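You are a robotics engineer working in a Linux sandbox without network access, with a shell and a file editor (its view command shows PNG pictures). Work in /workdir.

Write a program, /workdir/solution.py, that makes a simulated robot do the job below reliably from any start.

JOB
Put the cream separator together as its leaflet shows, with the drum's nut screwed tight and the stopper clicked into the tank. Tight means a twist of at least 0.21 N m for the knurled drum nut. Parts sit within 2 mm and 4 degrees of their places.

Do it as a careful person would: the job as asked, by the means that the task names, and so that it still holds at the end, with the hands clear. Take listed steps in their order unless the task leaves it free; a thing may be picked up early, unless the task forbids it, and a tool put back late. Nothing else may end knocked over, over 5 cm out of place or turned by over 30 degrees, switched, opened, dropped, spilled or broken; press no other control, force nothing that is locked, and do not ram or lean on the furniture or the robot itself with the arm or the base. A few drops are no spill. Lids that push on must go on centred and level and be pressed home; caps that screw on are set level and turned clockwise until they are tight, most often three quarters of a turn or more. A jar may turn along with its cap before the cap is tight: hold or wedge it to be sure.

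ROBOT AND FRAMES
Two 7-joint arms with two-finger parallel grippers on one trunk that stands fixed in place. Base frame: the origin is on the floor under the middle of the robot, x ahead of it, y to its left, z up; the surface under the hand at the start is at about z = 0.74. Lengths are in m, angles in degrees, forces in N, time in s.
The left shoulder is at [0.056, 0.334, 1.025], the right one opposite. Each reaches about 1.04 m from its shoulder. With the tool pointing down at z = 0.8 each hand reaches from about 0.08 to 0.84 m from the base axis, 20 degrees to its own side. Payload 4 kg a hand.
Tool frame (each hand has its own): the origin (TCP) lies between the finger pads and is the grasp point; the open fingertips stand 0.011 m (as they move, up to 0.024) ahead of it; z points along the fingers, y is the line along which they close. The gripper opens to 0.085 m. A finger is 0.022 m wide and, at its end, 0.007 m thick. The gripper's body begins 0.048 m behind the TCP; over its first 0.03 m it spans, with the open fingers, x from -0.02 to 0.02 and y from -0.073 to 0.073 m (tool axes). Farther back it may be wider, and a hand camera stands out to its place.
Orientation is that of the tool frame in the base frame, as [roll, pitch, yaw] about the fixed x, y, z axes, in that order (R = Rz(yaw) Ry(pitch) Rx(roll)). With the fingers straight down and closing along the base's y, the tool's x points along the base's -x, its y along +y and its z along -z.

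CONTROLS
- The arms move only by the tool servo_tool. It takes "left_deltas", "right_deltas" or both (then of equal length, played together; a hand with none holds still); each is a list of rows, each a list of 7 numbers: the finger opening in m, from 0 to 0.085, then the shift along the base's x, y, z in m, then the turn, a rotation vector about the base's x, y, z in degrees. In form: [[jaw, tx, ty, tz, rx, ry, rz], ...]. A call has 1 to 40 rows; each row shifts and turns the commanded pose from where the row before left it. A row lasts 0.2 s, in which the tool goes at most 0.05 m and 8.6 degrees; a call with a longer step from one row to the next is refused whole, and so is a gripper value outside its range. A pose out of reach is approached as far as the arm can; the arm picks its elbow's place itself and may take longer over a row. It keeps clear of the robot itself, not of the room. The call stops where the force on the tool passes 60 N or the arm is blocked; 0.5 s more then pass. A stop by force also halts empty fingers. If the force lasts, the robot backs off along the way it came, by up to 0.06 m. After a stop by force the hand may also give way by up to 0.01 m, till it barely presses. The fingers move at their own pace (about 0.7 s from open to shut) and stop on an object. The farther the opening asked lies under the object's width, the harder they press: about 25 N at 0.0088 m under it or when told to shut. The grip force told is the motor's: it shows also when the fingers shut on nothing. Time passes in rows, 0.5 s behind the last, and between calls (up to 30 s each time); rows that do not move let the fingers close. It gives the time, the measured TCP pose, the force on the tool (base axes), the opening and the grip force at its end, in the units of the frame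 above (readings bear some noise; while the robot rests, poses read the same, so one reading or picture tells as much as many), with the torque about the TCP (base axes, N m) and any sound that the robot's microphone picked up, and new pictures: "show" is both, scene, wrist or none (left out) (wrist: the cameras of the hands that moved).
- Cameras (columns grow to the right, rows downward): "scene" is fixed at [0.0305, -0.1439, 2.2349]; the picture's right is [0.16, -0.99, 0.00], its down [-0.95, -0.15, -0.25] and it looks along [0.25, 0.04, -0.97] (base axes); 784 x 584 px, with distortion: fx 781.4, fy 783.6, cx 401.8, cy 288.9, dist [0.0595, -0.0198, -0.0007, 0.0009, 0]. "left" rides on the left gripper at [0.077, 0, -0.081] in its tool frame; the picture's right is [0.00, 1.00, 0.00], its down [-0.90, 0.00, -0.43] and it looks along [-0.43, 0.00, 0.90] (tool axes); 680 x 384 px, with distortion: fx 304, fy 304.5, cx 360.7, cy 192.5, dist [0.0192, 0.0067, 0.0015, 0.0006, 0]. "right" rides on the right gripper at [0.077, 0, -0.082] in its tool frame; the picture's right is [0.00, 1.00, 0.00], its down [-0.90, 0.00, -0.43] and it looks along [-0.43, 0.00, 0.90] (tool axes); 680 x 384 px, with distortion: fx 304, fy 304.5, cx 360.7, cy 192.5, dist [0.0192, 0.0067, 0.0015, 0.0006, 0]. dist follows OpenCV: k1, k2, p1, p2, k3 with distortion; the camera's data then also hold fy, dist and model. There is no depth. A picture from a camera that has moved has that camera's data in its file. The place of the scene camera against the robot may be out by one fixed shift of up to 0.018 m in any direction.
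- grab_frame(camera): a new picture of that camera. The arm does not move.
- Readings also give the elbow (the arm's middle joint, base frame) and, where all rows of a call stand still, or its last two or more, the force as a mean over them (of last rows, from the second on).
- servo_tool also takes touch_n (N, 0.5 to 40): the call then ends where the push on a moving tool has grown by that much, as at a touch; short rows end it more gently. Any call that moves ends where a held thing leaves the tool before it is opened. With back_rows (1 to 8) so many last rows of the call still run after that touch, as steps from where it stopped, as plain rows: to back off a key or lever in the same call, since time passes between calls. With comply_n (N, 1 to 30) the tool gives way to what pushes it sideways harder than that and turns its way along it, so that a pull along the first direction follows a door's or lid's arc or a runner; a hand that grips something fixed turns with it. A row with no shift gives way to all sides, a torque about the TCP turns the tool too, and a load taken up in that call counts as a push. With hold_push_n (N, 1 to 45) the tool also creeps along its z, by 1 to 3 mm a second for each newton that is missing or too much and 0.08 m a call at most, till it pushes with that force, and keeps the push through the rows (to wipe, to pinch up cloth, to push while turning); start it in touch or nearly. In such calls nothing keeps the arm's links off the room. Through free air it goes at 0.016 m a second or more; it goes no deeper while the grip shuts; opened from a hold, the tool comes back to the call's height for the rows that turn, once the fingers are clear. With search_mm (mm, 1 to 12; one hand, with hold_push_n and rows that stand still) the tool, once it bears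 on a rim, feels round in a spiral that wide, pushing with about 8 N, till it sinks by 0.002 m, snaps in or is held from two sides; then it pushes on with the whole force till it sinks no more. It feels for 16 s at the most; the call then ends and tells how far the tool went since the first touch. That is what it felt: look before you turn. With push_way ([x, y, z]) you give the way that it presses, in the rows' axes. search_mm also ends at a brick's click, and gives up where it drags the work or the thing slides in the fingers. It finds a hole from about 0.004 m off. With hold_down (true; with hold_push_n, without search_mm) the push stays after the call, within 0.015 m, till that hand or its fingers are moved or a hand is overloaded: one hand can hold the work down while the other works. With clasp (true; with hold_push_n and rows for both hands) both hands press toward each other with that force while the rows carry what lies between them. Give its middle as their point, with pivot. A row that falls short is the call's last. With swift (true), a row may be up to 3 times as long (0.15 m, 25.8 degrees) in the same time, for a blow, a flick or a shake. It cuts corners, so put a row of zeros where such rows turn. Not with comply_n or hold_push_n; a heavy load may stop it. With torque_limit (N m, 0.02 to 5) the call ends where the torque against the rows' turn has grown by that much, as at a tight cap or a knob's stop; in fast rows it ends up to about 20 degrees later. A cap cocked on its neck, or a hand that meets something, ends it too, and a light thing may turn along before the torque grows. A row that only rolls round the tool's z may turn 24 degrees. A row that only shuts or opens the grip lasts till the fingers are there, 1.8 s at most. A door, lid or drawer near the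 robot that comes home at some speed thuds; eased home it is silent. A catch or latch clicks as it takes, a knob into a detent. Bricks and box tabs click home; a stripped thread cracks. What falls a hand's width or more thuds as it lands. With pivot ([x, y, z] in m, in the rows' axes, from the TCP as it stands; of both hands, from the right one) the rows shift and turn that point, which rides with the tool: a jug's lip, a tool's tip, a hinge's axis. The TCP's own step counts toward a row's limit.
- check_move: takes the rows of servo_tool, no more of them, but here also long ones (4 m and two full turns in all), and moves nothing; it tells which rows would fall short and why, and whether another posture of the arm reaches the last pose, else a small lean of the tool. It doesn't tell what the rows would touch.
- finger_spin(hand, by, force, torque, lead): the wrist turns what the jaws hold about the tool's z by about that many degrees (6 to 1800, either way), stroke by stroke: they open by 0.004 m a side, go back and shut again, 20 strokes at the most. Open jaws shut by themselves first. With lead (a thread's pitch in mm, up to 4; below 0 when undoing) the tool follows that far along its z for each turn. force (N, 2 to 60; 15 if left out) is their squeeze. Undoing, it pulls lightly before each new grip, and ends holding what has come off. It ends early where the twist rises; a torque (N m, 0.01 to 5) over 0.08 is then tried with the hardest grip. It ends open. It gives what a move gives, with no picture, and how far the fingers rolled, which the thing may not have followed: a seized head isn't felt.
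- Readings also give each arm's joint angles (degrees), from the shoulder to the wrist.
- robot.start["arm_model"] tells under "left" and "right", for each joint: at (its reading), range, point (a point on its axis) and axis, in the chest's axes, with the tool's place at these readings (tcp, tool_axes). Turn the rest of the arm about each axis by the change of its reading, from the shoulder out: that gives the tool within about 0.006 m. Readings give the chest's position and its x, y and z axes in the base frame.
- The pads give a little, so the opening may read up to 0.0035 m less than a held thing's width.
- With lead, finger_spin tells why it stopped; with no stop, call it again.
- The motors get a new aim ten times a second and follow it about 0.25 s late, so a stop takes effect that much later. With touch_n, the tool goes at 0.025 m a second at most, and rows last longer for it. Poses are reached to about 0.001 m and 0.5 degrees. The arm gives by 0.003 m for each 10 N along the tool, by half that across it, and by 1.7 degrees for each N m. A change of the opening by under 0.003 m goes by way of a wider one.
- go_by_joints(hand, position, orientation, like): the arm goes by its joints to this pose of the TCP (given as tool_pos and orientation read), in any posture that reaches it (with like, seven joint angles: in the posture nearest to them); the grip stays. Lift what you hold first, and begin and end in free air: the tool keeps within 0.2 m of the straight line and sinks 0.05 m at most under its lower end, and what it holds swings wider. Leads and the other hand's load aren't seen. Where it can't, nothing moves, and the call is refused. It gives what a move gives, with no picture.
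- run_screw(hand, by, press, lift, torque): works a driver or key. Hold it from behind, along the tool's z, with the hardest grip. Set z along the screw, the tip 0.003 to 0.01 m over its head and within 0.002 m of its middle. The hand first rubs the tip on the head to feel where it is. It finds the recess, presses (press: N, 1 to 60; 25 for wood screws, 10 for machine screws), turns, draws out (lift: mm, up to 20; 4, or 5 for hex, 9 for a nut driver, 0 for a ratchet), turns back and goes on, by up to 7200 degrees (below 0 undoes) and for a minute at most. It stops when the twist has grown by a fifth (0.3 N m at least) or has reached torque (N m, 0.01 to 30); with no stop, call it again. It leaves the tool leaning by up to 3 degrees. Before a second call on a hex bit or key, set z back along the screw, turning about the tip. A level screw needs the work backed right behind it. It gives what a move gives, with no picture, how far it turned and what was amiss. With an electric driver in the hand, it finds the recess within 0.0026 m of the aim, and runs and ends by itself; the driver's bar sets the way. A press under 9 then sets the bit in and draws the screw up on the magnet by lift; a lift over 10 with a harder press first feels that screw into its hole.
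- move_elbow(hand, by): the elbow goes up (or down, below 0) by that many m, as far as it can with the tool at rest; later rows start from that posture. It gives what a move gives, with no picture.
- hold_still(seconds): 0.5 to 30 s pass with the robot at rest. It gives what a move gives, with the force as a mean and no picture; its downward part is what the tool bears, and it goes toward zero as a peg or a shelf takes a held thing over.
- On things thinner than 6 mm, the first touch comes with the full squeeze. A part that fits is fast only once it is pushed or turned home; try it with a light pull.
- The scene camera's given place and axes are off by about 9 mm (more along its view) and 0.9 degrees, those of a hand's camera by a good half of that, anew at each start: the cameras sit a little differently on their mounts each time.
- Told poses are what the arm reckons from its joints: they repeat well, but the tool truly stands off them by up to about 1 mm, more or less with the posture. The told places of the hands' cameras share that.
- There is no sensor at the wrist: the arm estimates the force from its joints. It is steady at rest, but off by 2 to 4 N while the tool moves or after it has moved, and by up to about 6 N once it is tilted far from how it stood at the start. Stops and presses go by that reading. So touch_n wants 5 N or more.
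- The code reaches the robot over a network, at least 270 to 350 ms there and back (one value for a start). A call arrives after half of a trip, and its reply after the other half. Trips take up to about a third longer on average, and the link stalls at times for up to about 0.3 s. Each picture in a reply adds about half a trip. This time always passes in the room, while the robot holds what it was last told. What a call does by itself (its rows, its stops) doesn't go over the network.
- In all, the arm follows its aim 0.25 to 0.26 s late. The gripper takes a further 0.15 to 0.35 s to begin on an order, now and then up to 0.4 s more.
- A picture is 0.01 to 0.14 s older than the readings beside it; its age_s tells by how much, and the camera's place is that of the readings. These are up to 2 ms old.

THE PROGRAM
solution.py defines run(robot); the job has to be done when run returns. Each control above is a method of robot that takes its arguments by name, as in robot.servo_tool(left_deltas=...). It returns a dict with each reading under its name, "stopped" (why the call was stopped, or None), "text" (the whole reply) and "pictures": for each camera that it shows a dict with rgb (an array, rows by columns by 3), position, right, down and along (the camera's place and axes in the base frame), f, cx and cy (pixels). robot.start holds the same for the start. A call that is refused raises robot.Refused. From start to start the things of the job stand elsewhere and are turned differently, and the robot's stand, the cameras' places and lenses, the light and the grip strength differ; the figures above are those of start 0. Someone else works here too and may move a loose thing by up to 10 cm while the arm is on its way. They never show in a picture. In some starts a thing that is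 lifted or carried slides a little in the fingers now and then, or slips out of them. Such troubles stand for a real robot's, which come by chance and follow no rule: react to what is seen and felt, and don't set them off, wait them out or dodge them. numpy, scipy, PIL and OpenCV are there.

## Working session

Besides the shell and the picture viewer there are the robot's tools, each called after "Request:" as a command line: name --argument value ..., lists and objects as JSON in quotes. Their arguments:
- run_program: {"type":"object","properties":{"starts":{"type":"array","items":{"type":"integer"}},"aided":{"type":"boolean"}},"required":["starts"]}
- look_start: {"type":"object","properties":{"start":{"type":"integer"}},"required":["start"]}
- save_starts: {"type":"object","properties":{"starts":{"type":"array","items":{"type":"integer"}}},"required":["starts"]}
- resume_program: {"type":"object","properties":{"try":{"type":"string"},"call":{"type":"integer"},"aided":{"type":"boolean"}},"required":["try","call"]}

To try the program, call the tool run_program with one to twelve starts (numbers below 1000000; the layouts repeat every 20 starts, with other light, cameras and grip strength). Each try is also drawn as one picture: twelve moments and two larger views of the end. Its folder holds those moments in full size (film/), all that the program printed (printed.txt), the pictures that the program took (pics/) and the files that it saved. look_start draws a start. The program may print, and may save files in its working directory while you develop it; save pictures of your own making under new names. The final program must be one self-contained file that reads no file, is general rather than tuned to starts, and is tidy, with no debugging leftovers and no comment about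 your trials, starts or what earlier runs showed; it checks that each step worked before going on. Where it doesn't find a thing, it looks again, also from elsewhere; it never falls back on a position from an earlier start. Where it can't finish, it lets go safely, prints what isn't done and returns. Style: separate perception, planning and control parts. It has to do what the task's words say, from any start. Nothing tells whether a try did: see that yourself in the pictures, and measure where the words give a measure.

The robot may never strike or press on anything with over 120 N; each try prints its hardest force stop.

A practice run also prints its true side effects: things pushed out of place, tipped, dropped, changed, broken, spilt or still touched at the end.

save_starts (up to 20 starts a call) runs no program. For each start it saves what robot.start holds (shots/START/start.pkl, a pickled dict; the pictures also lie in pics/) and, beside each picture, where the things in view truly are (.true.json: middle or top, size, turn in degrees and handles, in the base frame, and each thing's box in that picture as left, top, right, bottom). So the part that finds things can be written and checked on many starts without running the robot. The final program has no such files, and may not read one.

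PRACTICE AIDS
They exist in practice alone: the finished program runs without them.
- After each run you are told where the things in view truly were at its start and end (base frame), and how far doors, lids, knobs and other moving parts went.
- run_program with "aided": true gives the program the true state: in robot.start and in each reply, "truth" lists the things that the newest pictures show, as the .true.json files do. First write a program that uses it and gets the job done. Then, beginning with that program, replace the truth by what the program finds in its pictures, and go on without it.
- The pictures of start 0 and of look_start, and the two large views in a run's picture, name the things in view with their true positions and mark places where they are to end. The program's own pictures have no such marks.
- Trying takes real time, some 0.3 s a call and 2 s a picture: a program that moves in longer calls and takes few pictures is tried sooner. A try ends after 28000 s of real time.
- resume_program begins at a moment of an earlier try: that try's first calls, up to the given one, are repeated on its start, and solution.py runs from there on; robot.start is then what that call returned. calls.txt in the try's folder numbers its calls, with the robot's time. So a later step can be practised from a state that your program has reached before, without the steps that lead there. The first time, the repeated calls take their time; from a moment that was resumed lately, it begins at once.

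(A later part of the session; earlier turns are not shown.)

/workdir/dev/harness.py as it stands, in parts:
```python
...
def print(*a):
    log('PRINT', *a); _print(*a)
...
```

View /workdir/v/m.png

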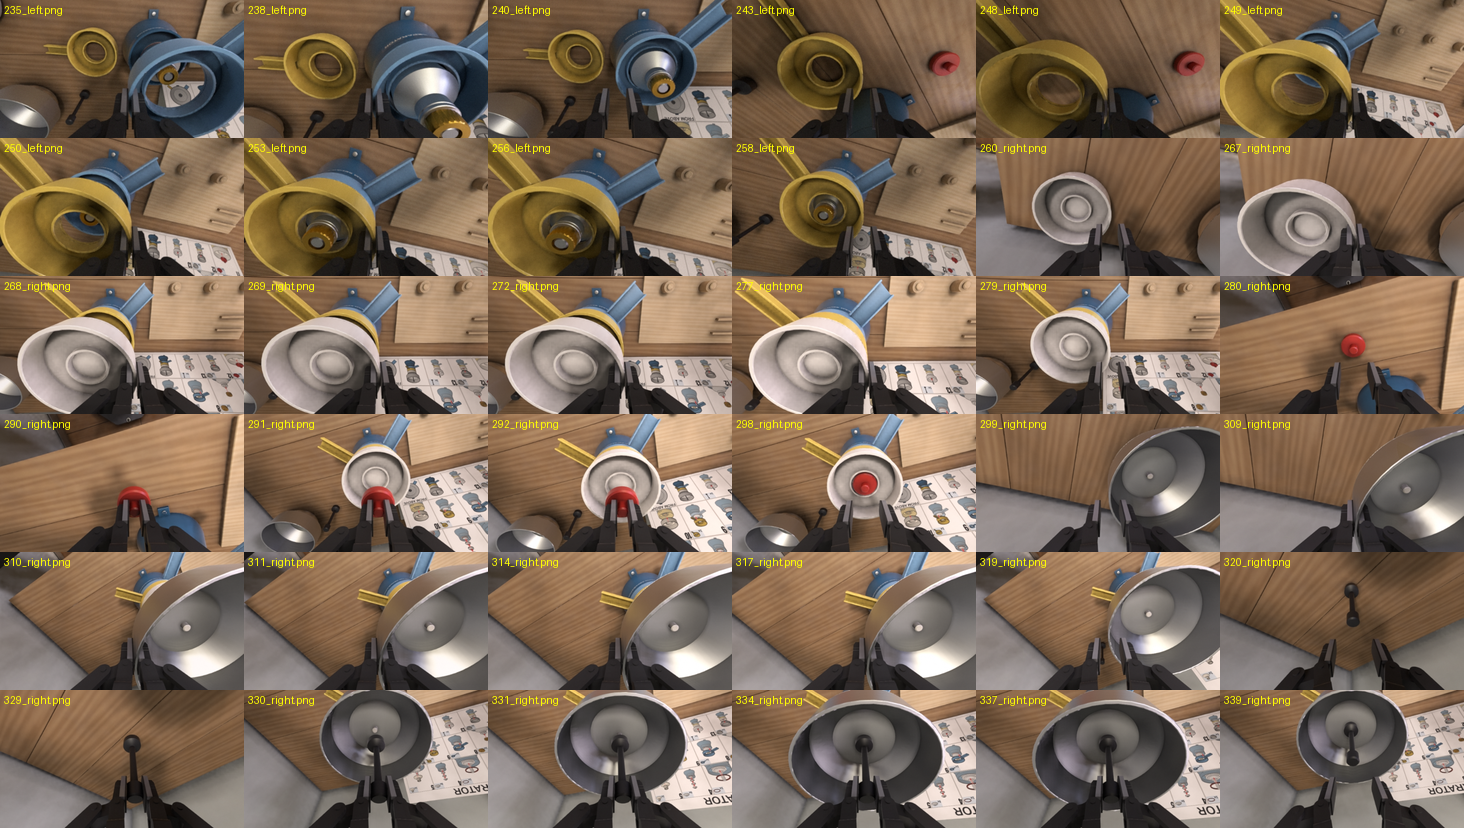

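```bash
cd /workdir && sed -n 1,60p solution.py && sed -n 1620,2041p solution.py
```

```text
"""Puts the cream separator together in the order of its leaflet.

Perception matches turned-part models to the edges and colours in the hand cameras' pictures,
planning picks arm, grasp and path from the arm model and the things found, and control
carries the steps out and checks each of them.
"""
from contextlib import suppress
from dataclasses import dataclass, field, replace
from functools import cache
from itertools import islice, product

import cv2
import numpy as np
from scipy.spatial.transform import Rotation

MM = 0.001
TABLE = 0.74
UP = np.array([0.0, 0.0, 1.0])
DOWN = np.diag([-1.0, 1.0, -1.0])
UNMOVED = np.zeros((1, 3))
SIDES = ("left", "right")
GOLDEN_ANGLE = 137.5


def turn(axis, degrees):
    return Rotation.from_euler(axis, degrees, degrees=True).as_matrix()


def rotvec_matrix(v):
    """Rotation matrices (..., 3, 3) of rotation vectors (..., 3) in radians."""
    v = np.asarray(v, float)
    return Rotation.from_rotvec(v.reshape(-1, 3)).as_matrix().reshape(v.shape[:-1] + (3, 3))


def heading(degrees):
    a = np.radians(degrees)
    return np.stack([np.cos(a), np.sin(a), np.zeros_like(a)], -1)


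def azimuth(v):
    return np.degrees(np.arctan2(v[..., 1], v[..., 0]))


def wrap(degrees):
    return (degrees + 180) % 360 - 180


def unit(v):
    return v / (np.linalg.norm(v, axis=-1, keepdims=True) + 1e-12)


def angle_between(a, b):
    """Degrees between two unit vectors."""
    return np.degrees(np.arccos(np.clip(a @ b, -1, 1)))


def level_distance(a, b):
    return np.linalg.norm((a - b)[..., :2], axis=-1)


        with suppress(self.robot.Refused):
            self.read(self.robot.go_by_joints(
                hand=self.side, position=goal.p.tolist(), like=self.kinematics.inverse([goal])[0][0].tolist(),
                orientation=Rotation.from_matrix(goal.R).as_euler("xyz", degrees=True).tolist()))
            self.aim = self.pose if self.stopped else goal

    def spin(self, degrees, **options):
        """Turns what is between the fingers, stroke by stroke."""
        self.read(self.robot.finger_spin(hand=self.side, by=degrees, **options))
        self.aim, self.jaw = self.pose, min(OPEN, self.width)


# ----------------------------------------------------------------------------------------------
# Control: the job
# ----------------------------------------------------------------------------------------------

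SEARCH_ORDER = (TANK, BLUE, YELLOW, CHAMBER, RING, FLOAT, NUT, STOPPER, HOOD, BASE, PARTING, DISC)
NUT_PITCH, NUT_TWIST = 1.5, 0.33
ATTEMPTS = 12


class Job:
    """Carries the steps out.

    `arm` is the working arm, `part` the body that it works on, and `fast` tells that this is screwed or clicked in.
    """

    def __init__(self, robot):
        self.arms = [Arm(robot, side) for side in SIDES]
        self.arm, self.world, self.part, self.fast = self.arms[0], None, None, False

    # Moving about

    def travel(self, goal, look=True):
        """Takes the working arm to the goal by a clear route, and gives the view from there."""
        arm, world = self.arm, self.world
        balls, bodies, pace = hand_balls(max(arm.jaw, arm.width)), world.obstacles(), 0.045
        if arm.held:
            balls, bodies = carry_balls(arm.held, arm.width, goal), world.obstacles(self.part)
            pace = 0.025 if arm.held.shape is TANK else 0.035
        bodies += other_arm(arm)
        drifted = abs(arm.q[2] - arm.kinematics.swivel) > 30 and not arm.held
        poses = None if drifted else route(arm.kinematics, arm.q, world.room, bodies, balls, arm.aim, goal, pace)
        if not poses:
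            if rise := rise_to_swing(arm.kinematics, arm.q, world.room, bodies, balls, arm.aim):
                arm.follow(rise)
            arm.swing(arm.aim)
            poses = route(arm.kinematics, arm.q, world.room, bodies, balls, arm.aim, goal, pace)
        arrived = poses and (arm.follow([*poses, goal], show="wrist") if look else arm.follow(poses))
        self.check_grip()
        if not arrived:
            raise Setback("the hand was stopped on its way" if poses else "there is no clear way for the hand")
        return arm.view() if look else None

    def use(self, arm):
        """Makes this the working arm, with the other one parked."""
        if arm is not self.arm and not parked(self.arm):
            self.travel(parking(self.arm.sign), look=False)
        self.arm = arm

    def check_grip(self):
        """Tells from the fingers' opening whether the part is still held well."""
        arm = self.arm
        if arm.held and arm.width < arm.grip.shut + 0.0007:
            self.note(Body(self.part.shape, at_height(arm.load.middle, TABLE)))
            arm.held = None
            raise Setback("it has slipped out of the fingers")
        if arm.held and not arm.grip.holds(arm.width):
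            raise Setback("it sits badly in the fingers")

    # Looking

    def survey(self):
        """Calibrates both cameras on the housing, and finds the room and the parts."""
        seen = {arm: [arm.view()] for arm in self.arms}
        for views in seen.values():
            learn_table(views[0])
        housing = spot_housing([views[0] for views in seen.values()])
        self.arms[1].swing(parking(self.arms[1].sign))
        self.arm.swing(overviews(self.arm)[0])
        for arm, views in seen.items():
            for again in (False, True):
                views += [arm.look(pose) for pose in overviews(arm, again)]
                if not housing or housing.match < CLOSE_MATCH:
                    housing = spot_housing(views[1:])
                if housing:
                    views += [arm.look(pose) for pose in housing_views(arm, housing, again)]
                    housing = calibrate(views, housing)
                if housing and housing.match > GOOD_MATCH:
                    break
            else:
                raise Unfinished("the housing wasn't found")
            arm.axis = housing.p
            views.append(arm.look(parking(arm.sign)))
        views = [view for views in seen.values() for view in views]
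        housing = aim_lugs(replace(housing, p=np.mean([arm.axis for arm in self.arms], 0)), views)
        room, loose = Room(views), []
        for shape in SEARCH_ORDER:
            loose += find(shape, views, room.tiles(), [housing, *loose], sum(step.shape is shape for step in STEPS))
        self.world = build_world(room, housing, loose)
        for shape in SEARCH_ORDER:
            while sum(body.shape is shape for body in loose) < sum(step.shape is shape for step in STEPS):
                loose.append(self.search(shape))

    def views_from(self, arm, poses):
        """The views from those of the poses that the arm gets to."""
        self.use(arm)
        arm.jaw, views = OPEN, []
        for pose in poses:
            with suppress(Setback):
                views.append(self.travel(pose))
        return views

    def look_around(self, target, distance, count):
        """Views of the target from several sides, by the working arm if it reaches."""
        views = []
        for arm in sorted(self.arms, key=lambda arm: arm is not self.arm):
            if len(views) < 2 and (poses := views_around(arm, self.world, target, distance, count)):
                views += self.views_from(arm, poses)
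        return views

    def lookouts(self, near):
        """Sets of views with the squares that they cover: about that place, if any, then of the whole table."""
        if near is not None:
            top = self.world.top
            target = at_height(near, top[2] - 0.04 if level_distance(near, top) < 0.08 else TABLE + 0.02)
            yield self.look_around(target, 0.24, 3), near, 0.22
        for again in (False, True):
            arms = sorted(self.arms, key=lambda arm: arm is not self.arm)
            yield [view for arm in arms for view in self.views_from(arm, overviews(arm, again))], (0.6, 0), 0.55

    def search(self, shape, near=None, guesses=()):
        """Finds a part wherever and however it lies, and measures it from close by."""
        world, others = self.world, self.world.others(self.part)
        for views, centre, half_width in self.lookouts(near):
            if rough := find_fallen(shape, views, world, others, centre, half_width, guesses):
                if body := measure(rough, self.look_around(rough.middle, 0.11 + shape.span, 3) or views, world, others):
                    return body
        raise Unfinished(f"the {shape.name} wasn't found")

    def note(self, body):
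        """Records a new pose of the part being worked on."""
        self.part.p, self.part.R = body.p, body.R

    # Handling one part

    def reach(self, plan):
        """Brings the open hand over the part and looks; tells whether the part lies as the plan has it."""
        body = self.part
        self.use(plan.arm)
        self.arm.grip, self.arm.jaw = plan.grip, plan.grip.opening
        seen = refind(body, [self.travel(carrier(plan.held, body).shifted(HOVER * UP))], self.world.others(body))
        if not seen:
            raise Setback("it isn't where it was")
        moved = np.linalg.norm(seen.p - body.p) > 0.005
        self.note(seen)
        return not moved

    def grasp(self, plan):
        """Lowers the open fingers round the part and shuts them."""
        arm, grasp = self.arm, carrier(plan.held, self.part)
        arm.trim(grasp.shifted(HOVER * UP))
        if arm.feel((grasp.p[2] - arm.pose.p[2]) * UP, pace=0.005) and arm.pose.p[2] > grasp.p[2] + 0.002:
            raise Setback("the fingers met something on their way down")
        arm.trim(grasp)
        arm.set_jaw(plan.grip.shut)
        if not plan.grip.holds(arm.width):
            raise Setback("the fingers didn't close on it")
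        arm.held, arm.taken_at, self.fast = plan.held, grasp, False

    def lift(self):
        """Raises the held part and looks at it; a nut on the spindle is undone first."""
        arm = self.arm
        if self.part.shape is NUT and level_distance(self.part.p, arm.axis) < 0.004:
            arm.spin(-1800, lead=-NUT_PITCH)
            if not arm.stopped:
                arm.spin(-900, lead=-NUT_PITCH)
            arm.set_jaw(arm.grip.shut)
        self.see_held(arm.look(arm.aim.shifted(HOVER * UP), pace=0.012))

    def see_held(self, view):
        """Takes over how the view shows the part in the fingers, and checks that they still have a good hold."""
        self.check_grip()
        arm, expected = self.arm, self.arm.load
        pads = arm.pose.p + arm.grip.ahead * arm.pose.R[:, 2]
        seen = find_held(expected, view, pads, arm.grip.swing)
        if seen.match < CLOSE_MATCH:
            raise Setback("it isn't seen in the fingers")
        arm.held = in_hand(seen, arm.pose)
        if np.linalg.norm(seen.local(pads) - expected.local(pads)) > 0.01:
            raise Setback("it has slid in the fingers")

    def align(self, target):
        """Brings the held part to the target, and looks again after any large correction."""
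        arm = self.arm
        for _ in range(4):
            before, goal = arm.load, carrier(arm.held, target)
            arm.trim(goal)
            if not arm.near(goal, 0.002):
                break
            if np.linalg.norm(before.p - target.p) < 0.003 and angle_between(before.R[:, 2], target.R[:, 2]) < 2:
                return
            self.see_held(arm.look())
        raise Setback("it can't be held level over its place")

    def lower(self, target, step, feel_about):
        """Lets the held part down until it bears; tells whether it is deep enough."""
        arm = self.arm

        def height():
            return arm.load.p[2] - target.p[2]

        def sink():
            touched = arm.feel(-(height() + 0.008) * UP, pace=0.003)
            self.check_grip()
            if not touched:
                raise Setback("nothing bears it where it belongs")

        sink()
        resting = step.slack + 0.008 * (step.shape is BASE)
        if feel_about and height() > resting:
            arm.follow([arm.aim] * 3, hold_push_n=8, search_mm=4, push_way=[0, 0, -1])
            sink()
        if step.shape is BASE and height() < resting:
            for _ in range(round(step.spin / 24)):
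                if height() > step.slack:
                    self.twist(24, 6, push=6)
        self.check_grip()
        return height() < step.slack

    def twist(self, degrees, rows, push):
        """Turns the held part clockwise about its axis while pressing it down."""
        arm, load = self.arm, carried(self.arm.held, self.arm.aim)
        poses = [carrier(arm.held, replace(load, R=turn("z", -degrees * (i + 1) / rows) @ load.R)) for i in range(rows)]
        arm.follow(poses, hold_push_n=push, push_way=[0, 0, -1])

    def bring(self, plan):
        """Carries the held part over its target and lets it down there.

        A cone disc that meets the post tips up on that side, which tells where to shift it. Other parts feel about.
        """
        arm, over, step = self.arm, plan.over, plan.step
        self.see_held(self.travel(carrier(arm.held, over).shifted(HEADROOM * UP)))
        view = arm.look(carrier(arm.held, over), pace=0.015)
        self.see_held(view)
        if step.onto:
            bearer = next(body for body in self.world.stack if body.shape is step.onto)
            rest = [body for body in self.world.stack if body is not bearer]
            over = over_the_post(over, view, bearer, [arm.load, *rest])
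        for attempt in range(4):
            self.align(over)
            arm.sounds.clear()
            if self.lower(plan.target, step, feel_about=attempt > 1 and step.shape not in (DISC, RING)):
                return
            self.see_held(arm.look(arm.aim.shifted((over.p[2] - arm.load.p[2]) * UP), pace=0.015))
            if step.shape is DISC and arm.load.tilt > 2:
                over = replace(over, p=over.p - 0.001 * unit(arm.load.R[:, 2] * [1, 1, 0]))
        raise Setback("it doesn't go down to its place")

    def centre(self, target, ease):
        """Shifts the seated part, eased up by that much, until it is seen in the middle of its play."""
        arm, others = self.arm, self.world.others(self.part)
        for _ in range(3):
            seen = refind(target, [arm.look()], others)
            if not seen or not 0.8 * MM < level_distance(seen.p, target.p) < 4 * MM:
                return
            eased = arm.aim.shifted(ease * UP)
            arm.follow([eased, eased, eased.shifted(0.8 * at_height(target.p - seen.p, 0))])
            arm.feel(-(ease + 0.005) * UP, pace=0.002)
            self.check_grip()

    def screw_down(self, plan):
        """Starts the nut on its thread, then turns it until the twist stops it twice running."""
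        arm, stops = self.arm, 0
        self.twist(plan.step.spin, 19, push=4)
        centre = at_height(plan.target.p, carrier(arm.held, plan.target).p[2])
        self.note(plan.target)
        arm.held = None
        arm.set_jaw(plan.grip.opening)
        for turns in range(12):
            lead = max(0.0025, 0.008 - turns * NUT_PITCH * MM)
            arm.trim(Pose(centre + lead * UP, tool_axes(split_turn(arm.pose.R)[0])))
            arm.spin(360, force=15, torque=NUT_TWIST, lead=NUT_PITCH)
            stops = stops + 1 if arm.stopped else 0
            if stops == 2:
                return
        raise Setback("it doesn't get tight")

    def click_in(self):
        """Presses the stopper until it has been heard to snap, or sits home under a firm push."""
        for force in (15, 25, 35):
            if not any("snap" in sound or "click" in sound for sound in self.arm.sounds):
                self.arm.feel(-0.012 * UP, pace=0.002, force=force)

    def put(self, plan):
        """Sets the gripped part at its target, makes it fast if the step wants that, and lets go."""
        arm, clicks = self.arm, plan.step is STEPS[-1]
        arm.sounds.clear()
        if not (clicks and in_place(self.part, plan.target, leeway=2.3)):
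            self.lift()
            self.bring(plan)
        if plan.step.screwed:
            self.screw_down(plan)
        if clicks:
            self.click_in()
        if plan.step.centred:
            self.centre(plan.target, ease=0.0 if clicks else 0.004)
        self.note(plan.target)
        arm.held, self.fast = None, plan.step in STEPS
        arm.set_jaw(plan.grip.opening)

    def check_set_down(self, target):
        """Draws the hand back and looks whether the part is at its target."""
        arm, others = self.arm, self.world.others(self.part)
        views = [arm.look(arm.aim.shifted(HOVER * UP), pace=0.02)]
        seen = find_set_down(target, views, others)

        def borne_out(match):
            return seen.match > match and in_place(seen, target) and shows_paint(seen, views, others)

        if not borne_out(GOOD_MATCH) or (target.shape.lines.size and not shows_channel(seen, views, others)):
            views += self.look_around(target.world(target.shape.height * UP), 0.12, 2)
            seen = find_set_down(target, views, others)
        if not borne_out(FAIR_MATCH):
            raise Setback("it isn't seen in its place")

    def let_go(self):
        """Puts a held part back where it was taken, and lifts the open hand clear."""
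        arm = self.arm
        if arm.held:
            with suppress(Setback):
                self.travel(arm.taken_at.shifted(HOVER * UP), look=False)
        if arm.held:
            arm.feel(-(arm.load.bottom - TABLE + 0.01) * UP, pace=0.004)
            self.note(arm.load)
            arm.held = None
        if arm.jaw < OPEN:
            arm.set_jaw(arm.grip.opening)
            arm.move(arm.aim.shifted(HOVER * UP), pace=0.02)

    def carry_out(self, plan):
        """Makes one move; tells whether the part's pose is known afterwards."""
        if plan.step in STEPS:
            plan.target.p = at_height(plan.arm.axis, plan.target.p[2])
        if self.reach(plan):
            self.grasp(plan)
            self.put(plan)
            if plan.target.tilt > 1:
                return False
            self.check_set_down(plan.target)
        return True

    def move_part(self, body, planner, guesses=()):
        """Moves the part for as long as the planner has a plan; after a setback it finds the part anew."""
        self.part, self.fast, known = body, False, True
        for attempts_left in range(ATTEMPTS, -1, -1):
            plan = None
            try:
                if not known:
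                    self.let_go()
                    self.note(self.search(body.shape, body.middle, guesses))
                if not (plan := planner()):
                    for arm in self.arms:
                        arm.failed_closings.clear()
                    return
                if attempts_left:
                    known = self.carry_out(plan)
            except Setback as setback:
                print(f"{body.shape.name}: {setback}; trying again")
                known = False
                if plan:
                    plan.arm.failed_closings.append(plan.closing)
        raise Unfinished(f"the {body.shape.name} couldn't be put in its place")

    # The steps

    def make_room(self, body):
        """Sets a part aside if its step would be hard or barred from where it lies."""
        def planner():
            return set_aside(self.arms, self.world, body) if hardship(self.arms, self.world, body) > HARD else None

        self.move_part(body, planner)

    def do_step(self, step):
        """Moves the step's part until it is seen in its place."""
        world = self.world
        body = next(body for body in world.loose if body.shape is step.shape)
        seat = seat_of(step, world.stack[0])
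        if step.shape is BLUE:
            for other in [other for other in world.loose if other.shape in (FLOAT, STOPPER)]:
                self.make_room(other)

        def planner():
            if in_place(body, seat) and (self.fast or step.shape not in (NUT, STOPPER)):
                return None
            if plan := next_move(self.arms, world, body, step):
                return plan
            raise Unfinished(f"there is no way to take the {body.shape.name}")

        self.move_part(body, planner, [seat])
        world.loose.remove(body)
        world.stack.append(seat)

    def finish(self):
        """Leaves nothing in the hand, and the hand clear."""
        if self.world:
            self.let_go()
            with suppress(Setback):
                self.travel(parking(self.arm.sign), look=False)


def run(robot):
    job = Job(robot)
    try:
        job.survey()
        for step in STEPS:
            job.do_step(step)
    except (Unfinished, Setback, robot.Refused) as reason:
        done = len(job.world.stack) - 1 if job.world else 0
        print(f"Stopped: {reason}. Not done: {', '.join(step.shape.name for step in STEPS[done:])}.")
    with suppress(robot.Refused):
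        job.finish()
```

```bash
cd /workdir; for s in 136 137 138 139 140 141 142 143; do echo "== $s"; cat runs/027_start$s/printed.txt; done; grep -n "finger_spin" runs/028_start151/calls.txt runs/028_start144/calls.txt; cat dev/build.sh; cat dev/crash.py
```

```text
== 136
sealing ring: it has slipped out of the fingers; trying again
== 137
yellow spout: it isn't seen in its place; trying again
== 138
== 139
blue spout: the fingers didn't close on it; trying again
== 140
== 141
sealing ring: it isn't seen in its place; trying again
yellow spout: it isn't where it was; trying again
yellow spout: there is no clear way for the hand; trying again
milk tank: it has slipped out of the fingers; trying again
== 142
== 143
blue spout: it has slipped out of the fingers; trying again
runs/028_start151/calls.txt:167:167 490.5 s finger_spin
runs/028_start151/calls.txt:171:171 527.0 s finger_spin
runs/028_start151/calls.txt:173:173 561.1 s finger_spin
runs/028_start151/calls.txt:174:174 593.8 s finger_spin
runs/028_start151/calls.txt:175:175 627.4 s finger_spin
runs/028_start151/calls.txt:179:179 668.1 s finger_spin
runs/028_start151/calls.txt:180:180 680.8 s finger_spin
runs/028_start144/calls.txt:173:173 489.2 s finger_spin
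runs/028_start144/calls.txt:177:177 525.5 s finger_spin
runs/028_start144/calls.txt:181:181 561.5 s finger_spin
runs/028_start144/calls.txt:182:182 594.5 s finger_spin
runs/028_start144/calls.txt:184:184 628.2 s finger_spin
runs/028_start144/calls.txt:186:186 668.8 s finger_spin
runs/028_start144/calls.txt:187:187 681.6 s finger_spin
#!/bin/bash
# usage: dev/build.sh [RESUME_STATE|-] [STOP] [extra.py]
cd /workdir; cat src/*.py dev/harness.py > solution.py
R=${1:--}; if [ "$R" = "-" ]; then echo "RESUME = None" >> solution.py; else echo "RESUME = '/workdir/$R'" >> solution.py; fi
echo "STOP = ${2:-99}" >> solution.py
[ -n "$3" ] && cat $3 >> solution.py
python -m py_compile solution.py && echo built
_run2 = run
def run(robot):
    _run2(robot); raise RuntimeError('experiment only')
```

```bash
cd /workdir && cat > solution.py <<'EOF'
import numpy as np
def run(robot):
    s = robot.start
    print(s.get("stopped"), s.get("text", "")[:400])
    side = min(("left", "right"), key=lambda h: s[h + "_tool_pos"][2] if h + "_tool_pos" in s else 9)
    def step(jaw, rz, tag):
        rows = [[jaw, 0, 0, 0, 0, 0, rz]] + [[jaw, 0, 0, 0, 0, 0, 0]] * 4
        r = robot.servo_tool(**{side + "_deltas": rows}, show="wrist")
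        t = {x["name"]: x for x in r.get("truth", [])}
        nut, base = t.get("knurled drum nut", {}), t.get("drum base", {})
        print(tag, "yaw", r[side + "_orientation"][2], "Tz", r[side + "_wrist_torque"][2], "w", r[side + "_gripper_width"],
              "nut", nut.get("yaw"), nut.get("foot_top_z"), "base", base.get("yaw"))
    w = s[side + "_gripper_width"]
    step(w, 0, "open")
    step(0.0, 0, "shut")
    step(0.0, 0, "shut")
    for i in range(10):
        step(0.0, -0.7, "cw")
    for i in range(22):
        step(0.0, 0.9, "ccw")
EOF
```

```text
(no output)
```

Request:
resume_program --try "028_start151" --call 180 --aided true

```text
start 151: the program ran to its end; ended at 752 s after 35 calls; force stops 0; side effects: cs nut is still touched; picture: runs/030_start151/film.png
truly, at the start (base frame, m): drum base middle [0.551, 0.17, 0.793], turned 79.0 degrees; red sealing ring middle [0.535, 0.38, 0.761], turned -90.0 degrees; cone disc middle [0.345, 0.375, 0.771], turned -90.0 degrees; cone disc middle [0.345, 0.28, 0.771], turned -90.0 degrees; cone disc middle [0.345, 0.185, 0.771], turned -90.0 degrees; cone disc middle [0.435, 0.375, 0.771], turned -90.0 degrees; cone disc middle [0.435, 0.28, 0.771], turned -90.0 degrees; white parting disc middle [0.435, 0.185, 0.781], turned -90.0 degrees; drum hood middle [0.398, 0.467, 0.773], turned -5.0 degrees; blue skim milk spout middle [0.381, -0.185, 0.761], turned -97.0 degrees; yellow cream spout middle [0.538, -0.179, 0.762], turned -93.0 degrees; white float chamber middle [0.413, -0.402, 0.761], turned 14.0 degrees; red float middle [0.362, -0.037, 0.754], turned -104.0 degrees; milk tank middle [0.717, -0.362, 0.79], turned -95.0 degrees; knurled drum nut middle [0.457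, -0.045, 0.746], turned -77.0 degrees; tank stopper middle [0.693, -0.201, 0.798], turned 123.0 degrees
truly, at the end (base frame, m): drum base middle [0.534, 0.01, 0.859], turned 8.0 degrees; red sealing ring middle [0.534, 0.01, 0.831], turned -120.0 degrees; drum hood middle [0.534, 0.01, 0.862], turned -67.0 degrees; blue skim milk spout middle [0.381, -0.185, 0.761], turned -97.0 degrees; yellow cream spout middle [0.538, -0.179, 0.762], turned -93.0 degrees; white float chamber middle [0.413, -0.402, 0.761], turned 14.0 degrees; red float middle [0.362, -0.037, 0.754], turned -104.0 degrees; milk tank middle [0.717, -0.362, 0.79], turned -95.0 degrees; knurled drum nut middle [0.534, 0.01, 0.897], turned -2.0 degrees; tank stopper middle [0.693, -0.201, 0.798], turned 123.0 degrees; drying board middle [0.445, 0.28, 0.76], turned -90.0 degrees; separator leaflet middle [0.738, 0.267, 0.873], turned -90.0 degrees
 -0.02]
left_gripper_width: 0.0439
left_grasp_force: 0.0
left_joint angles: [25.0, 42.9, -17.6, 68.9, 12.6, 70.1, 45.1]
left_elbow: [0.3209, 0.2151, 1.334]
right_tool_pos: [0.439, -0.3196, 1.1004]
right_orientat
open yaw -87.5 Tz -0.02 w 0.0439 nut -13.0 [0.891, 0.904] base -6.0
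shut yaw -87.5 Tz 0.02 w 0.0288 nut -13.0 [0.891, 0.904] base -6.0
shut yaw -87.5 Tz -0.08 w 0.0288 nut -13.0 [0.891, 0.904] base -6.0
cw yaw -88.0 Tz -0.09 w 0.0288 nut -14.0 [0.891, 0.904] base -7.0
cw yaw -88.6 Tz 0.0 w 0.0288 nut -14.0 [0.891, 0.904] base -8.0
cw yaw -89.0 Tz 0.1 w 0.0288 nut -15.0 [0.891, 0.904] base -8.0
cw yaw -89.7 Tz 0.2 w 0.0288 nut -15.0 [0.891, 0.904] base -8.0
cw yaw -90.2 Tz 0.21 w 0.0288 nut -16.0 [0.891, 0.904] base -8.0
cw yaw -90.9 Tz 0.26 w 0.0288 nut -16.0 [0.891, 0.904] base -8.0
cw yaw -91.6 Tz 0.32 w 0.0288 nut -17.0 [0.891, 0.904] base -8.0
cw yaw -92.3 Tz 0.4 w 0.0288 nut -18.0 [0.891, 0.904] base -9.0
cw yaw -93.0 Tz 0.42 w 0.0288 nut -18.0 [0.891, 0.904] base -9.0
cw yaw -93.6 Tz 0.31 w 0.0288 nut -19.0 [0.891, 0.904] base -9.0
ccw yaw -93.2 Tz 0.19 w 0.0288 nut -19.0 [0.891, 0.904] base -8.0
ccw yaw -92.7 Tz 0.03 w 0.0288 nut -18.0 [0.891, 0.904] base -7.0
ccw yaw -91.7 Tz -0.02 w 0.0288 nut -17.0 [0.891, 0.904] base -7.0
ccw yaw -90.7 Tz -0.01 w 0.0288 nut -17.0 [0.891, 0.904] base -6.0
ccw yaw -89.7 Tz 0.03 w 0.0288 nut -16.0 [0.891, 0.904] base -5.0
ccw yaw -88.9 Tz 0.01 w 0.0288 nut -15.0 [0.891, 0.904] base -4.0
ccw yaw -88.1 Tz 0.05 w 0.0288 nut -14.0 [0.891, 0.904] base -3.0
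ccw yaw -87.1 Tz 0.05 w 0.0288 nut -13.0 [0.891, 0.904] base -2.0
ccw yaw -86.3 Tz 0.11 w 0.0288 nut -12.0 [0.891, 0.904] base -2.0
ccw yaw -85.3 Tz 0.05 w 0.0288 nut -11.0 [0.891, 0.904] base -1.0
ccw yaw -84.3 Tz 0.01 w 0.0288 nut -11.0 [0.891, 0.904] base 0.0
ccw yaw -83.5 Tz 0.02 w 0.0288 nut -10.0 [0.891, 0.904] base 1.0
ccw yaw -82.5 Tz 0.03 w 0.0288 nut -9.0 [0.891, 0.904] base 2.0
ccw yaw -81.7 Tz -0.01 w 0.0288 nut -8.0 [0.891, 0.904] base 3.0
ccw yaw -80.9 Tz 0.04 w 0.0288 nut -7.0 [0.891, 0.904] base 3.0
ccw yaw -80.0 Tz -0.05 w 0.0288 nut -6.0 [0.891, 0.904] base 4.0
ccw yaw -79.2 Tz -0.05 w 0.0288 nut -6.0 [0.891, 0.904] base 5.0
ccw yaw -78.2 Tz -0.08 w 0.0288 nut -5.0 [0.891, 0.904] base 6.0
ccw yaw -77.2 Tz -0.04 w 0.0288 nut -4.0 [0.891, 0.904] base 7.0
ccw yaw -76.4 Tz -0.04 w 0.0288 nut -3.0 [0.891, 0.904] base 8.0
ccw yaw -75.6 Tz -0.1 w 0.0288 nut -3.0 [0.891, 0.904] base 8.0
ccw yaw -74.7 Tz -0.1 w 0.0284 nut -2.0 [0.891, 0.904] base 8.0
```

```bash
cd /workdir && cp dev/solution_027.py solution.py && cat runs/030_start151/printed.txt
```

```text
the twist at the wrist rose to the torque asked for t: 680.8
left_tool_pos: [0.5344, 0.0101, 0.9191]
left_orientation: [179.9, 0.0, -87.5]
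left_wrist_force: [0.5, 0.8, 0.8]
left_mean force: [0.56, 0.77, 0.96]
left_wrist_torque: [-0.13, 0.14, -0.02]
left_gripper_width: 0.0439
left_grasp_force: 0.0
left_joint angles: [25.0, 42.9, -17.6, 68.9, 12.6, 70.1, 45.1]
left_elbow: [0.3209, 0.2151, 1.334]
right_tool_pos: [0.439, -0.3196, 1.1004]
right_orientat
open yaw -87.5 Tz -0.02 w 0.0439 nut -13.0 [0.891, 0.904] base -6.0
shut yaw -87.5 Tz 0.02 w 0.0288 nut -13.0 [0.891, 0.904] base -6.0
shut yaw -87.5 Tz -0.08 w 0.0288 nut -13.0 [0.891, 0.904] base -6.0
cw yaw -88.0 Tz -0.09 w 0.0288 nut -14.0 [0.891, 0.904] base -7.0
cw yaw -88.6 Tz 0.0 w 0.0288 nut -14.0 [0.891, 0.904] base -8.0
cw yaw -89.0 Tz 0.1 w 0.0288 nut -15.0 [0.891, 0.904] base -8.0
cw yaw -89.7 Tz 0.2 w 0.0288 nut -15.0 [0.891, 0.904] base -8.0
cw yaw -90.2 Tz 0.21 w 0.0288 nut -16.0 [0.891, 0.904] base -8.0
cw yaw -90.9 Tz 0.26 w 0.0288 nut -16.0 [0.891, 0.904] base -8.0
cw yaw -91.6 Tz 0.32 w 0.0288 nut -17.0 [0.891, 0.904] base -8.0
cw yaw -92.3 Tz 0.4 w 0.0288 nut -18.0 [0.891, 0.904] base -9.0
cw yaw -93.0 Tz 0.42 w 0.0288 nut -18.0 [0.891, 0.904] base -9.0
cw yaw -93.6 Tz 0.31 w 0.0288 nut -19.0 [0.891, 0.904] base -9.0
ccw yaw -93.2 Tz 0.19 w 0.0288 nut -19.0 [0.891, 0.904] base -8.0
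ccw yaw -92.7 Tz 0.03 w 0.0288 nut -18.0 [0.891, 0.904] base -7.0
ccw yaw -91.7 Tz -0.02 w 0.0288 nut -17.0 [0.891, 0.904] base -7.0
ccw yaw -90.7 Tz -0.01 w 0.0288 nut -17.0 [0.891, 0.904] base -6.0
ccw yaw -89.7 Tz 0.03 w 0.0288 nut -16.0 [0.891, 0.904] base -5.0
ccw yaw -88.9 Tz 0.01 w 0.0288 nut -15.0 [0.891, 0.904] base -4.0
ccw yaw -88.1 Tz 0.05 w 0.0288 nut -14.0 [0.891, 0.904] base -3.0
ccw yaw -87.1 Tz 0.05 w 0.0288 nut -13.0 [0.891, 0.904] base -2.0
ccw yaw -86.3 Tz 0.11 w 0.0288 nut -12.0 [0.891, 0.904] base -2.0
ccw yaw -85.3 Tz 0.05 w 0.0288 nut -11.0 [0.891, 0.904] base -1.0
ccw yaw -84.3 Tz 0.01 w 0.0288 nut -11.0 [0.891, 0.904] base 0.0
ccw yaw -83.5 Tz 0.02 w 0.0288 nut -10.0 [0.891, 0.904] base 1.0
ccw yaw -82.5 Tz 0.03 w 0.0288 nut -9.0 [0.891, 0.904] base 2.0
ccw yaw -81.7 Tz -0.01 w 0.0288 nut -8.0 [0.891, 0.904] base 3.0
ccw yaw -80.9 Tz 0.04 w 0.0288 nut -7.0 [0.891, 0.904] base 3.0
ccw yaw -80.0 Tz -0.05 w 0.0288 nut -6.0 [0.891, 0.904] base 4.0
ccw yaw -79.2 Tz -0.05 w 0.0288 nut -6.0 [0.891, 0.904] base 5.0
ccw yaw -78.2 Tz -0.08 w 0.0288 nut -5.0 [0.891, 0.904] base 6.0
ccw yaw -77.2 Tz -0.04 w 0.0288 nut -4.0 [0.891, 0.904] base 7.0
ccw yaw -76.4 Tz -0.04 w 0.0288 nut -3.0 [0.891, 0.904] base 8.0
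ccw yaw -75.6 Tz -0.1 w 0.0288 nut -3.0 [0.891, 0.904] base 8.0
ccw yaw -74.7 Tz -0.1 w 0.0284 nut -2.0 [0.891, 0.904] base 8.0
```

```bash
cd /workdir && cat > solution.py <<'EOF'
import numpy as np
def run(robot):
    s = robot.start
    side = "left"
    def step(jaw, rz, tag, show="wrist"):
        rows = [[jaw, 0, 0, 0, 0, 0, rz]] + [[jaw, 0, 0, 0, 0, 0, 0]] * 4
        r = robot.servo_tool(**{side + "_deltas": rows}, show=show)
        t = {x["name"]: x for x in r.get("truth", [])}
        nut, base = t.get("knurled drum nut", {}), t.get("drum base", {})
        heard = [l for l in r["text"].splitlines() if "heard" in l]
        print(tag, "yaw", r[side + "_orientation"][2], "Tz", r[side + "_wrist_torque"][2], "w", r[side + "_gripper_width"],
              "nut", nut.get("yaw"), nut.get("foot_top_z"), "base", base.get("yaw"), heard, r["stopped"])
        return r[side + "_wrist_torque"][2]
    step(0.0, 0, "shut", "none")
    step(0.0, 0, "shut")
    for i in range(18):
        step(0.0, -0.35, "cw")
    for i in range(3):
        step(0.0, 0.7, "back", "none")
    for i in range(10):
        step(0.0, -0.35, "again")
    for i in range(24):
        if step(0.0, -1.5, "on") > 2.0:
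            break
EOF
```

```text
(no output)
```

Request:
resume_program --try "028_start151" --call 180 --aided true

```text
start 151: the program ran to its end; ended at 794 s after 57 calls; force stops 0; side effects: cs nut is still touched; picture: runs/031_start151/film.png
truly, at the start (base frame, m): drum base middle [0.551, 0.17, 0.793], turned 79.0 degrees; red sealing ring middle [0.535, 0.38, 0.761], turned -90.0 degrees; cone disc middle [0.345, 0.375, 0.771], turned -90.0 degrees; cone disc middle [0.345, 0.28, 0.771], turned -90.0 degrees; cone disc middle [0.345, 0.185, 0.771], turned -90.0 degrees; cone disc middle [0.435, 0.375, 0.771], turned -90.0 degrees; cone disc middle [0.435, 0.28, 0.771], turned -90.0 degrees; white parting disc middle [0.435, 0.185, 0.781], turned -90.0 degrees; drum hood middle [0.398, 0.467, 0.773], turned -5.0 degrees; blue skim milk spout middle [0.381, -0.185, 0.761], turned -97.0 degrees; yellow cream spout middle [0.538, -0.179, 0.762], turned -93.0 degrees; white float chamber middle [0.413, -0.402, 0.761], turned 14.0 degrees; red float middle [0.362, -0.037, 0.754], turned -104.0 degrees; milk tank middle [0.717, -0.362, 0.79], turned -95.0 degrees; knurled drum nut middle [0.457, -0.045, 0.746], turned -77.0 degrees; tank stopper middle [0.693, -0.201, 0.798], turned 123.0 degrees
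truly, at the end (base frame, m): drum base middle [0.534, 0.01, 0.859], turned -8.0 degrees; red sealing ring middle [0.533, 0.01, 0.831], turned -139.0 degrees; drum hood middle [0.534, 0.01, 0.862], turned -88.0 degrees; blue skim milk spout middle [0.381, -0.185, 0.761], turned -97.0 degrees; yellow cream spout middle [0.538, -0.179, 0.762], turned -93.0 degrees; white float chamber middle [0.413, -0.402, 0.761], turned 14.0 degrees; red float middle [0.362, -0.037, 0.754], turned -104.0 degrees; milk tank middle [0.717, -0.362, 0.79], turned -95.0 degrees; knurled drum nut middle [0.534, 0.01, 0.897], turned -27.0 degrees; tank stopper middle [0.693, -0.201, 0.798], turned 123.0 degrees; drying board middle [0.445, 0.28, 0.76], turned -90.0 degrees; separator leaflet middle [0.738, 0.267, 0.873], turned -90.0 degrees
8 nut -18.0 [0.891, 0.904] base -7.0 [] None
again yaw -92.1 Tz 0.05 w 0.0288 nut -18.0 [0.891, 0.904] base -7.0 [] None
again yaw -92.4 Tz 0.2 w 0.0288 nut -18.0 [0.891, 0.904] base -8.0 [] None
again yaw -92.7 Tz 0.25 w 0.0288 nut -18.0 [0.891, 0.904] base -8.0 [] None
again yaw -92.9 Tz 0.23 w 0.0288 nut -19.0 [0.891, 0.904] base -8.0 [] None
again yaw -93.2 Tz 0.29 w 0.0288 nut -19.0 [0.891, 0.904] base -8.0 [] None
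again yaw -93.4 Tz 0.22 w 0.0288 nut -19.0 [0.891, 0.904] base -8.0 [] None
again yaw -94.1 Tz 0.3 w 0.0288 nut -20.0 [0.891, 0.904] base -8.0 [] None
again yaw -94.2 Tz 0.27 w 0.0288 nut -20.0 [0.891, 0.904] base -8.0 [] None
again yaw -94.8 Tz 0.31 w 0.0288 nut -20.0 [0.891, 0.904] base -8.0 [] None
on yaw -95.9 Tz 0.38 w 0.0288 nut -21.0 [0.891, 0.904] base -9.0 [] None
on yaw -97.4 Tz 0.35 w 0.0288 nut -22.0 [0.891, 0.904] base -9.0 [] None
on yaw -98.8 Tz 0.37 w 0.0292 nut -23.0 [0.891, 0.904] base -9.0 [] None
on yaw -100.4 Tz 0.45 w 0.0292 nut -23.0 [0.891, 0.904] base -9.0 [] None
on yaw -101.9 Tz 0.43 w 0.0292 nut -24.0 [0.891, 0.904] base -9.0 [] None
on yaw -103.4 Tz 0.37 w 0.0292 nut -24.0 [0.891, 0.904] base -9.0 [] None
on yaw -104.9 Tz 0.34 w 0.0295 nut -25.0 [0.891, 0.904] base -8.0 [] None
on yaw -106.6 Tz 0.27 w 0.0295 nut -25.0 [0.891, 0.904] base -8.0 [] None
on yaw -108.1 Tz 0.29 w 0.0295 nut -25.0 [0.891, 0.904] base -8.0 [] None
on yaw -109.4 Tz 0.28 w 0.0295 nut -26.0 [0.891, 0.904] base -8.0 [] None
on yaw -111.2 Tz 0.27 w 0.0301 nut -26.0 [0.891, 0.904] base -8.0 [] None
on yaw -112.7 Tz 0.31 w 0.0301 nut -26.0 [0.891, 0.904] base -8.0 [] None
on yaw -114.1 Tz 0.26 w 0.0301 nut -26.0 [0.891, 0.904] base -8.0 [] None
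on yaw -115.7 Tz 0.22 w 0.0301 nut -27.0 [0.891, 0.904] base -8.0 [] None
on yaw -117.2 Tz 0.21 w 0.0301 nut -27.0 [0.891, 0.904] base -8.0 [] None
on yaw -118.6 Tz 0.21 w 0.0301 nut -27.0 [0.891, 0.904] base -8.0 [] None
on yaw -120.3 Tz 0.26 w 0.0301 nut -27.0 [0.891, 0.904] base -8.0 [] None
on yaw -121.5 Tz 0.25 w 0.0301 nut -27.0 [0.891, 0.904] base -8.0 [] None
on yaw -123.2 Tz 0.25 w 0.0295 nut -27.0 [0.891, 0.904] base -8.0 [] None
on yaw -124.7 Tz 0.21 w 0.0295 nut -27.0 [0.891, 0.904] base -8.0 [] None
on yaw -126.4 Tz 0.22 w 0.0295 nut -27.0 [0.891, 0.904] base -8.0 [] None
on yaw -127.7 Tz 0.19 w 0.0292 nut -27.0 [0.891, 0.904] base -8.0 [] None
on yaw -129.3 Tz 0.14 w 0.0292 nut -27.0 [0.891, 0.904] base -8.0 [] None
on yaw -130.8 Tz 0.07 w 0.0292 nut -27.0 [0.891, 0.904] base -8.0 [] None
```

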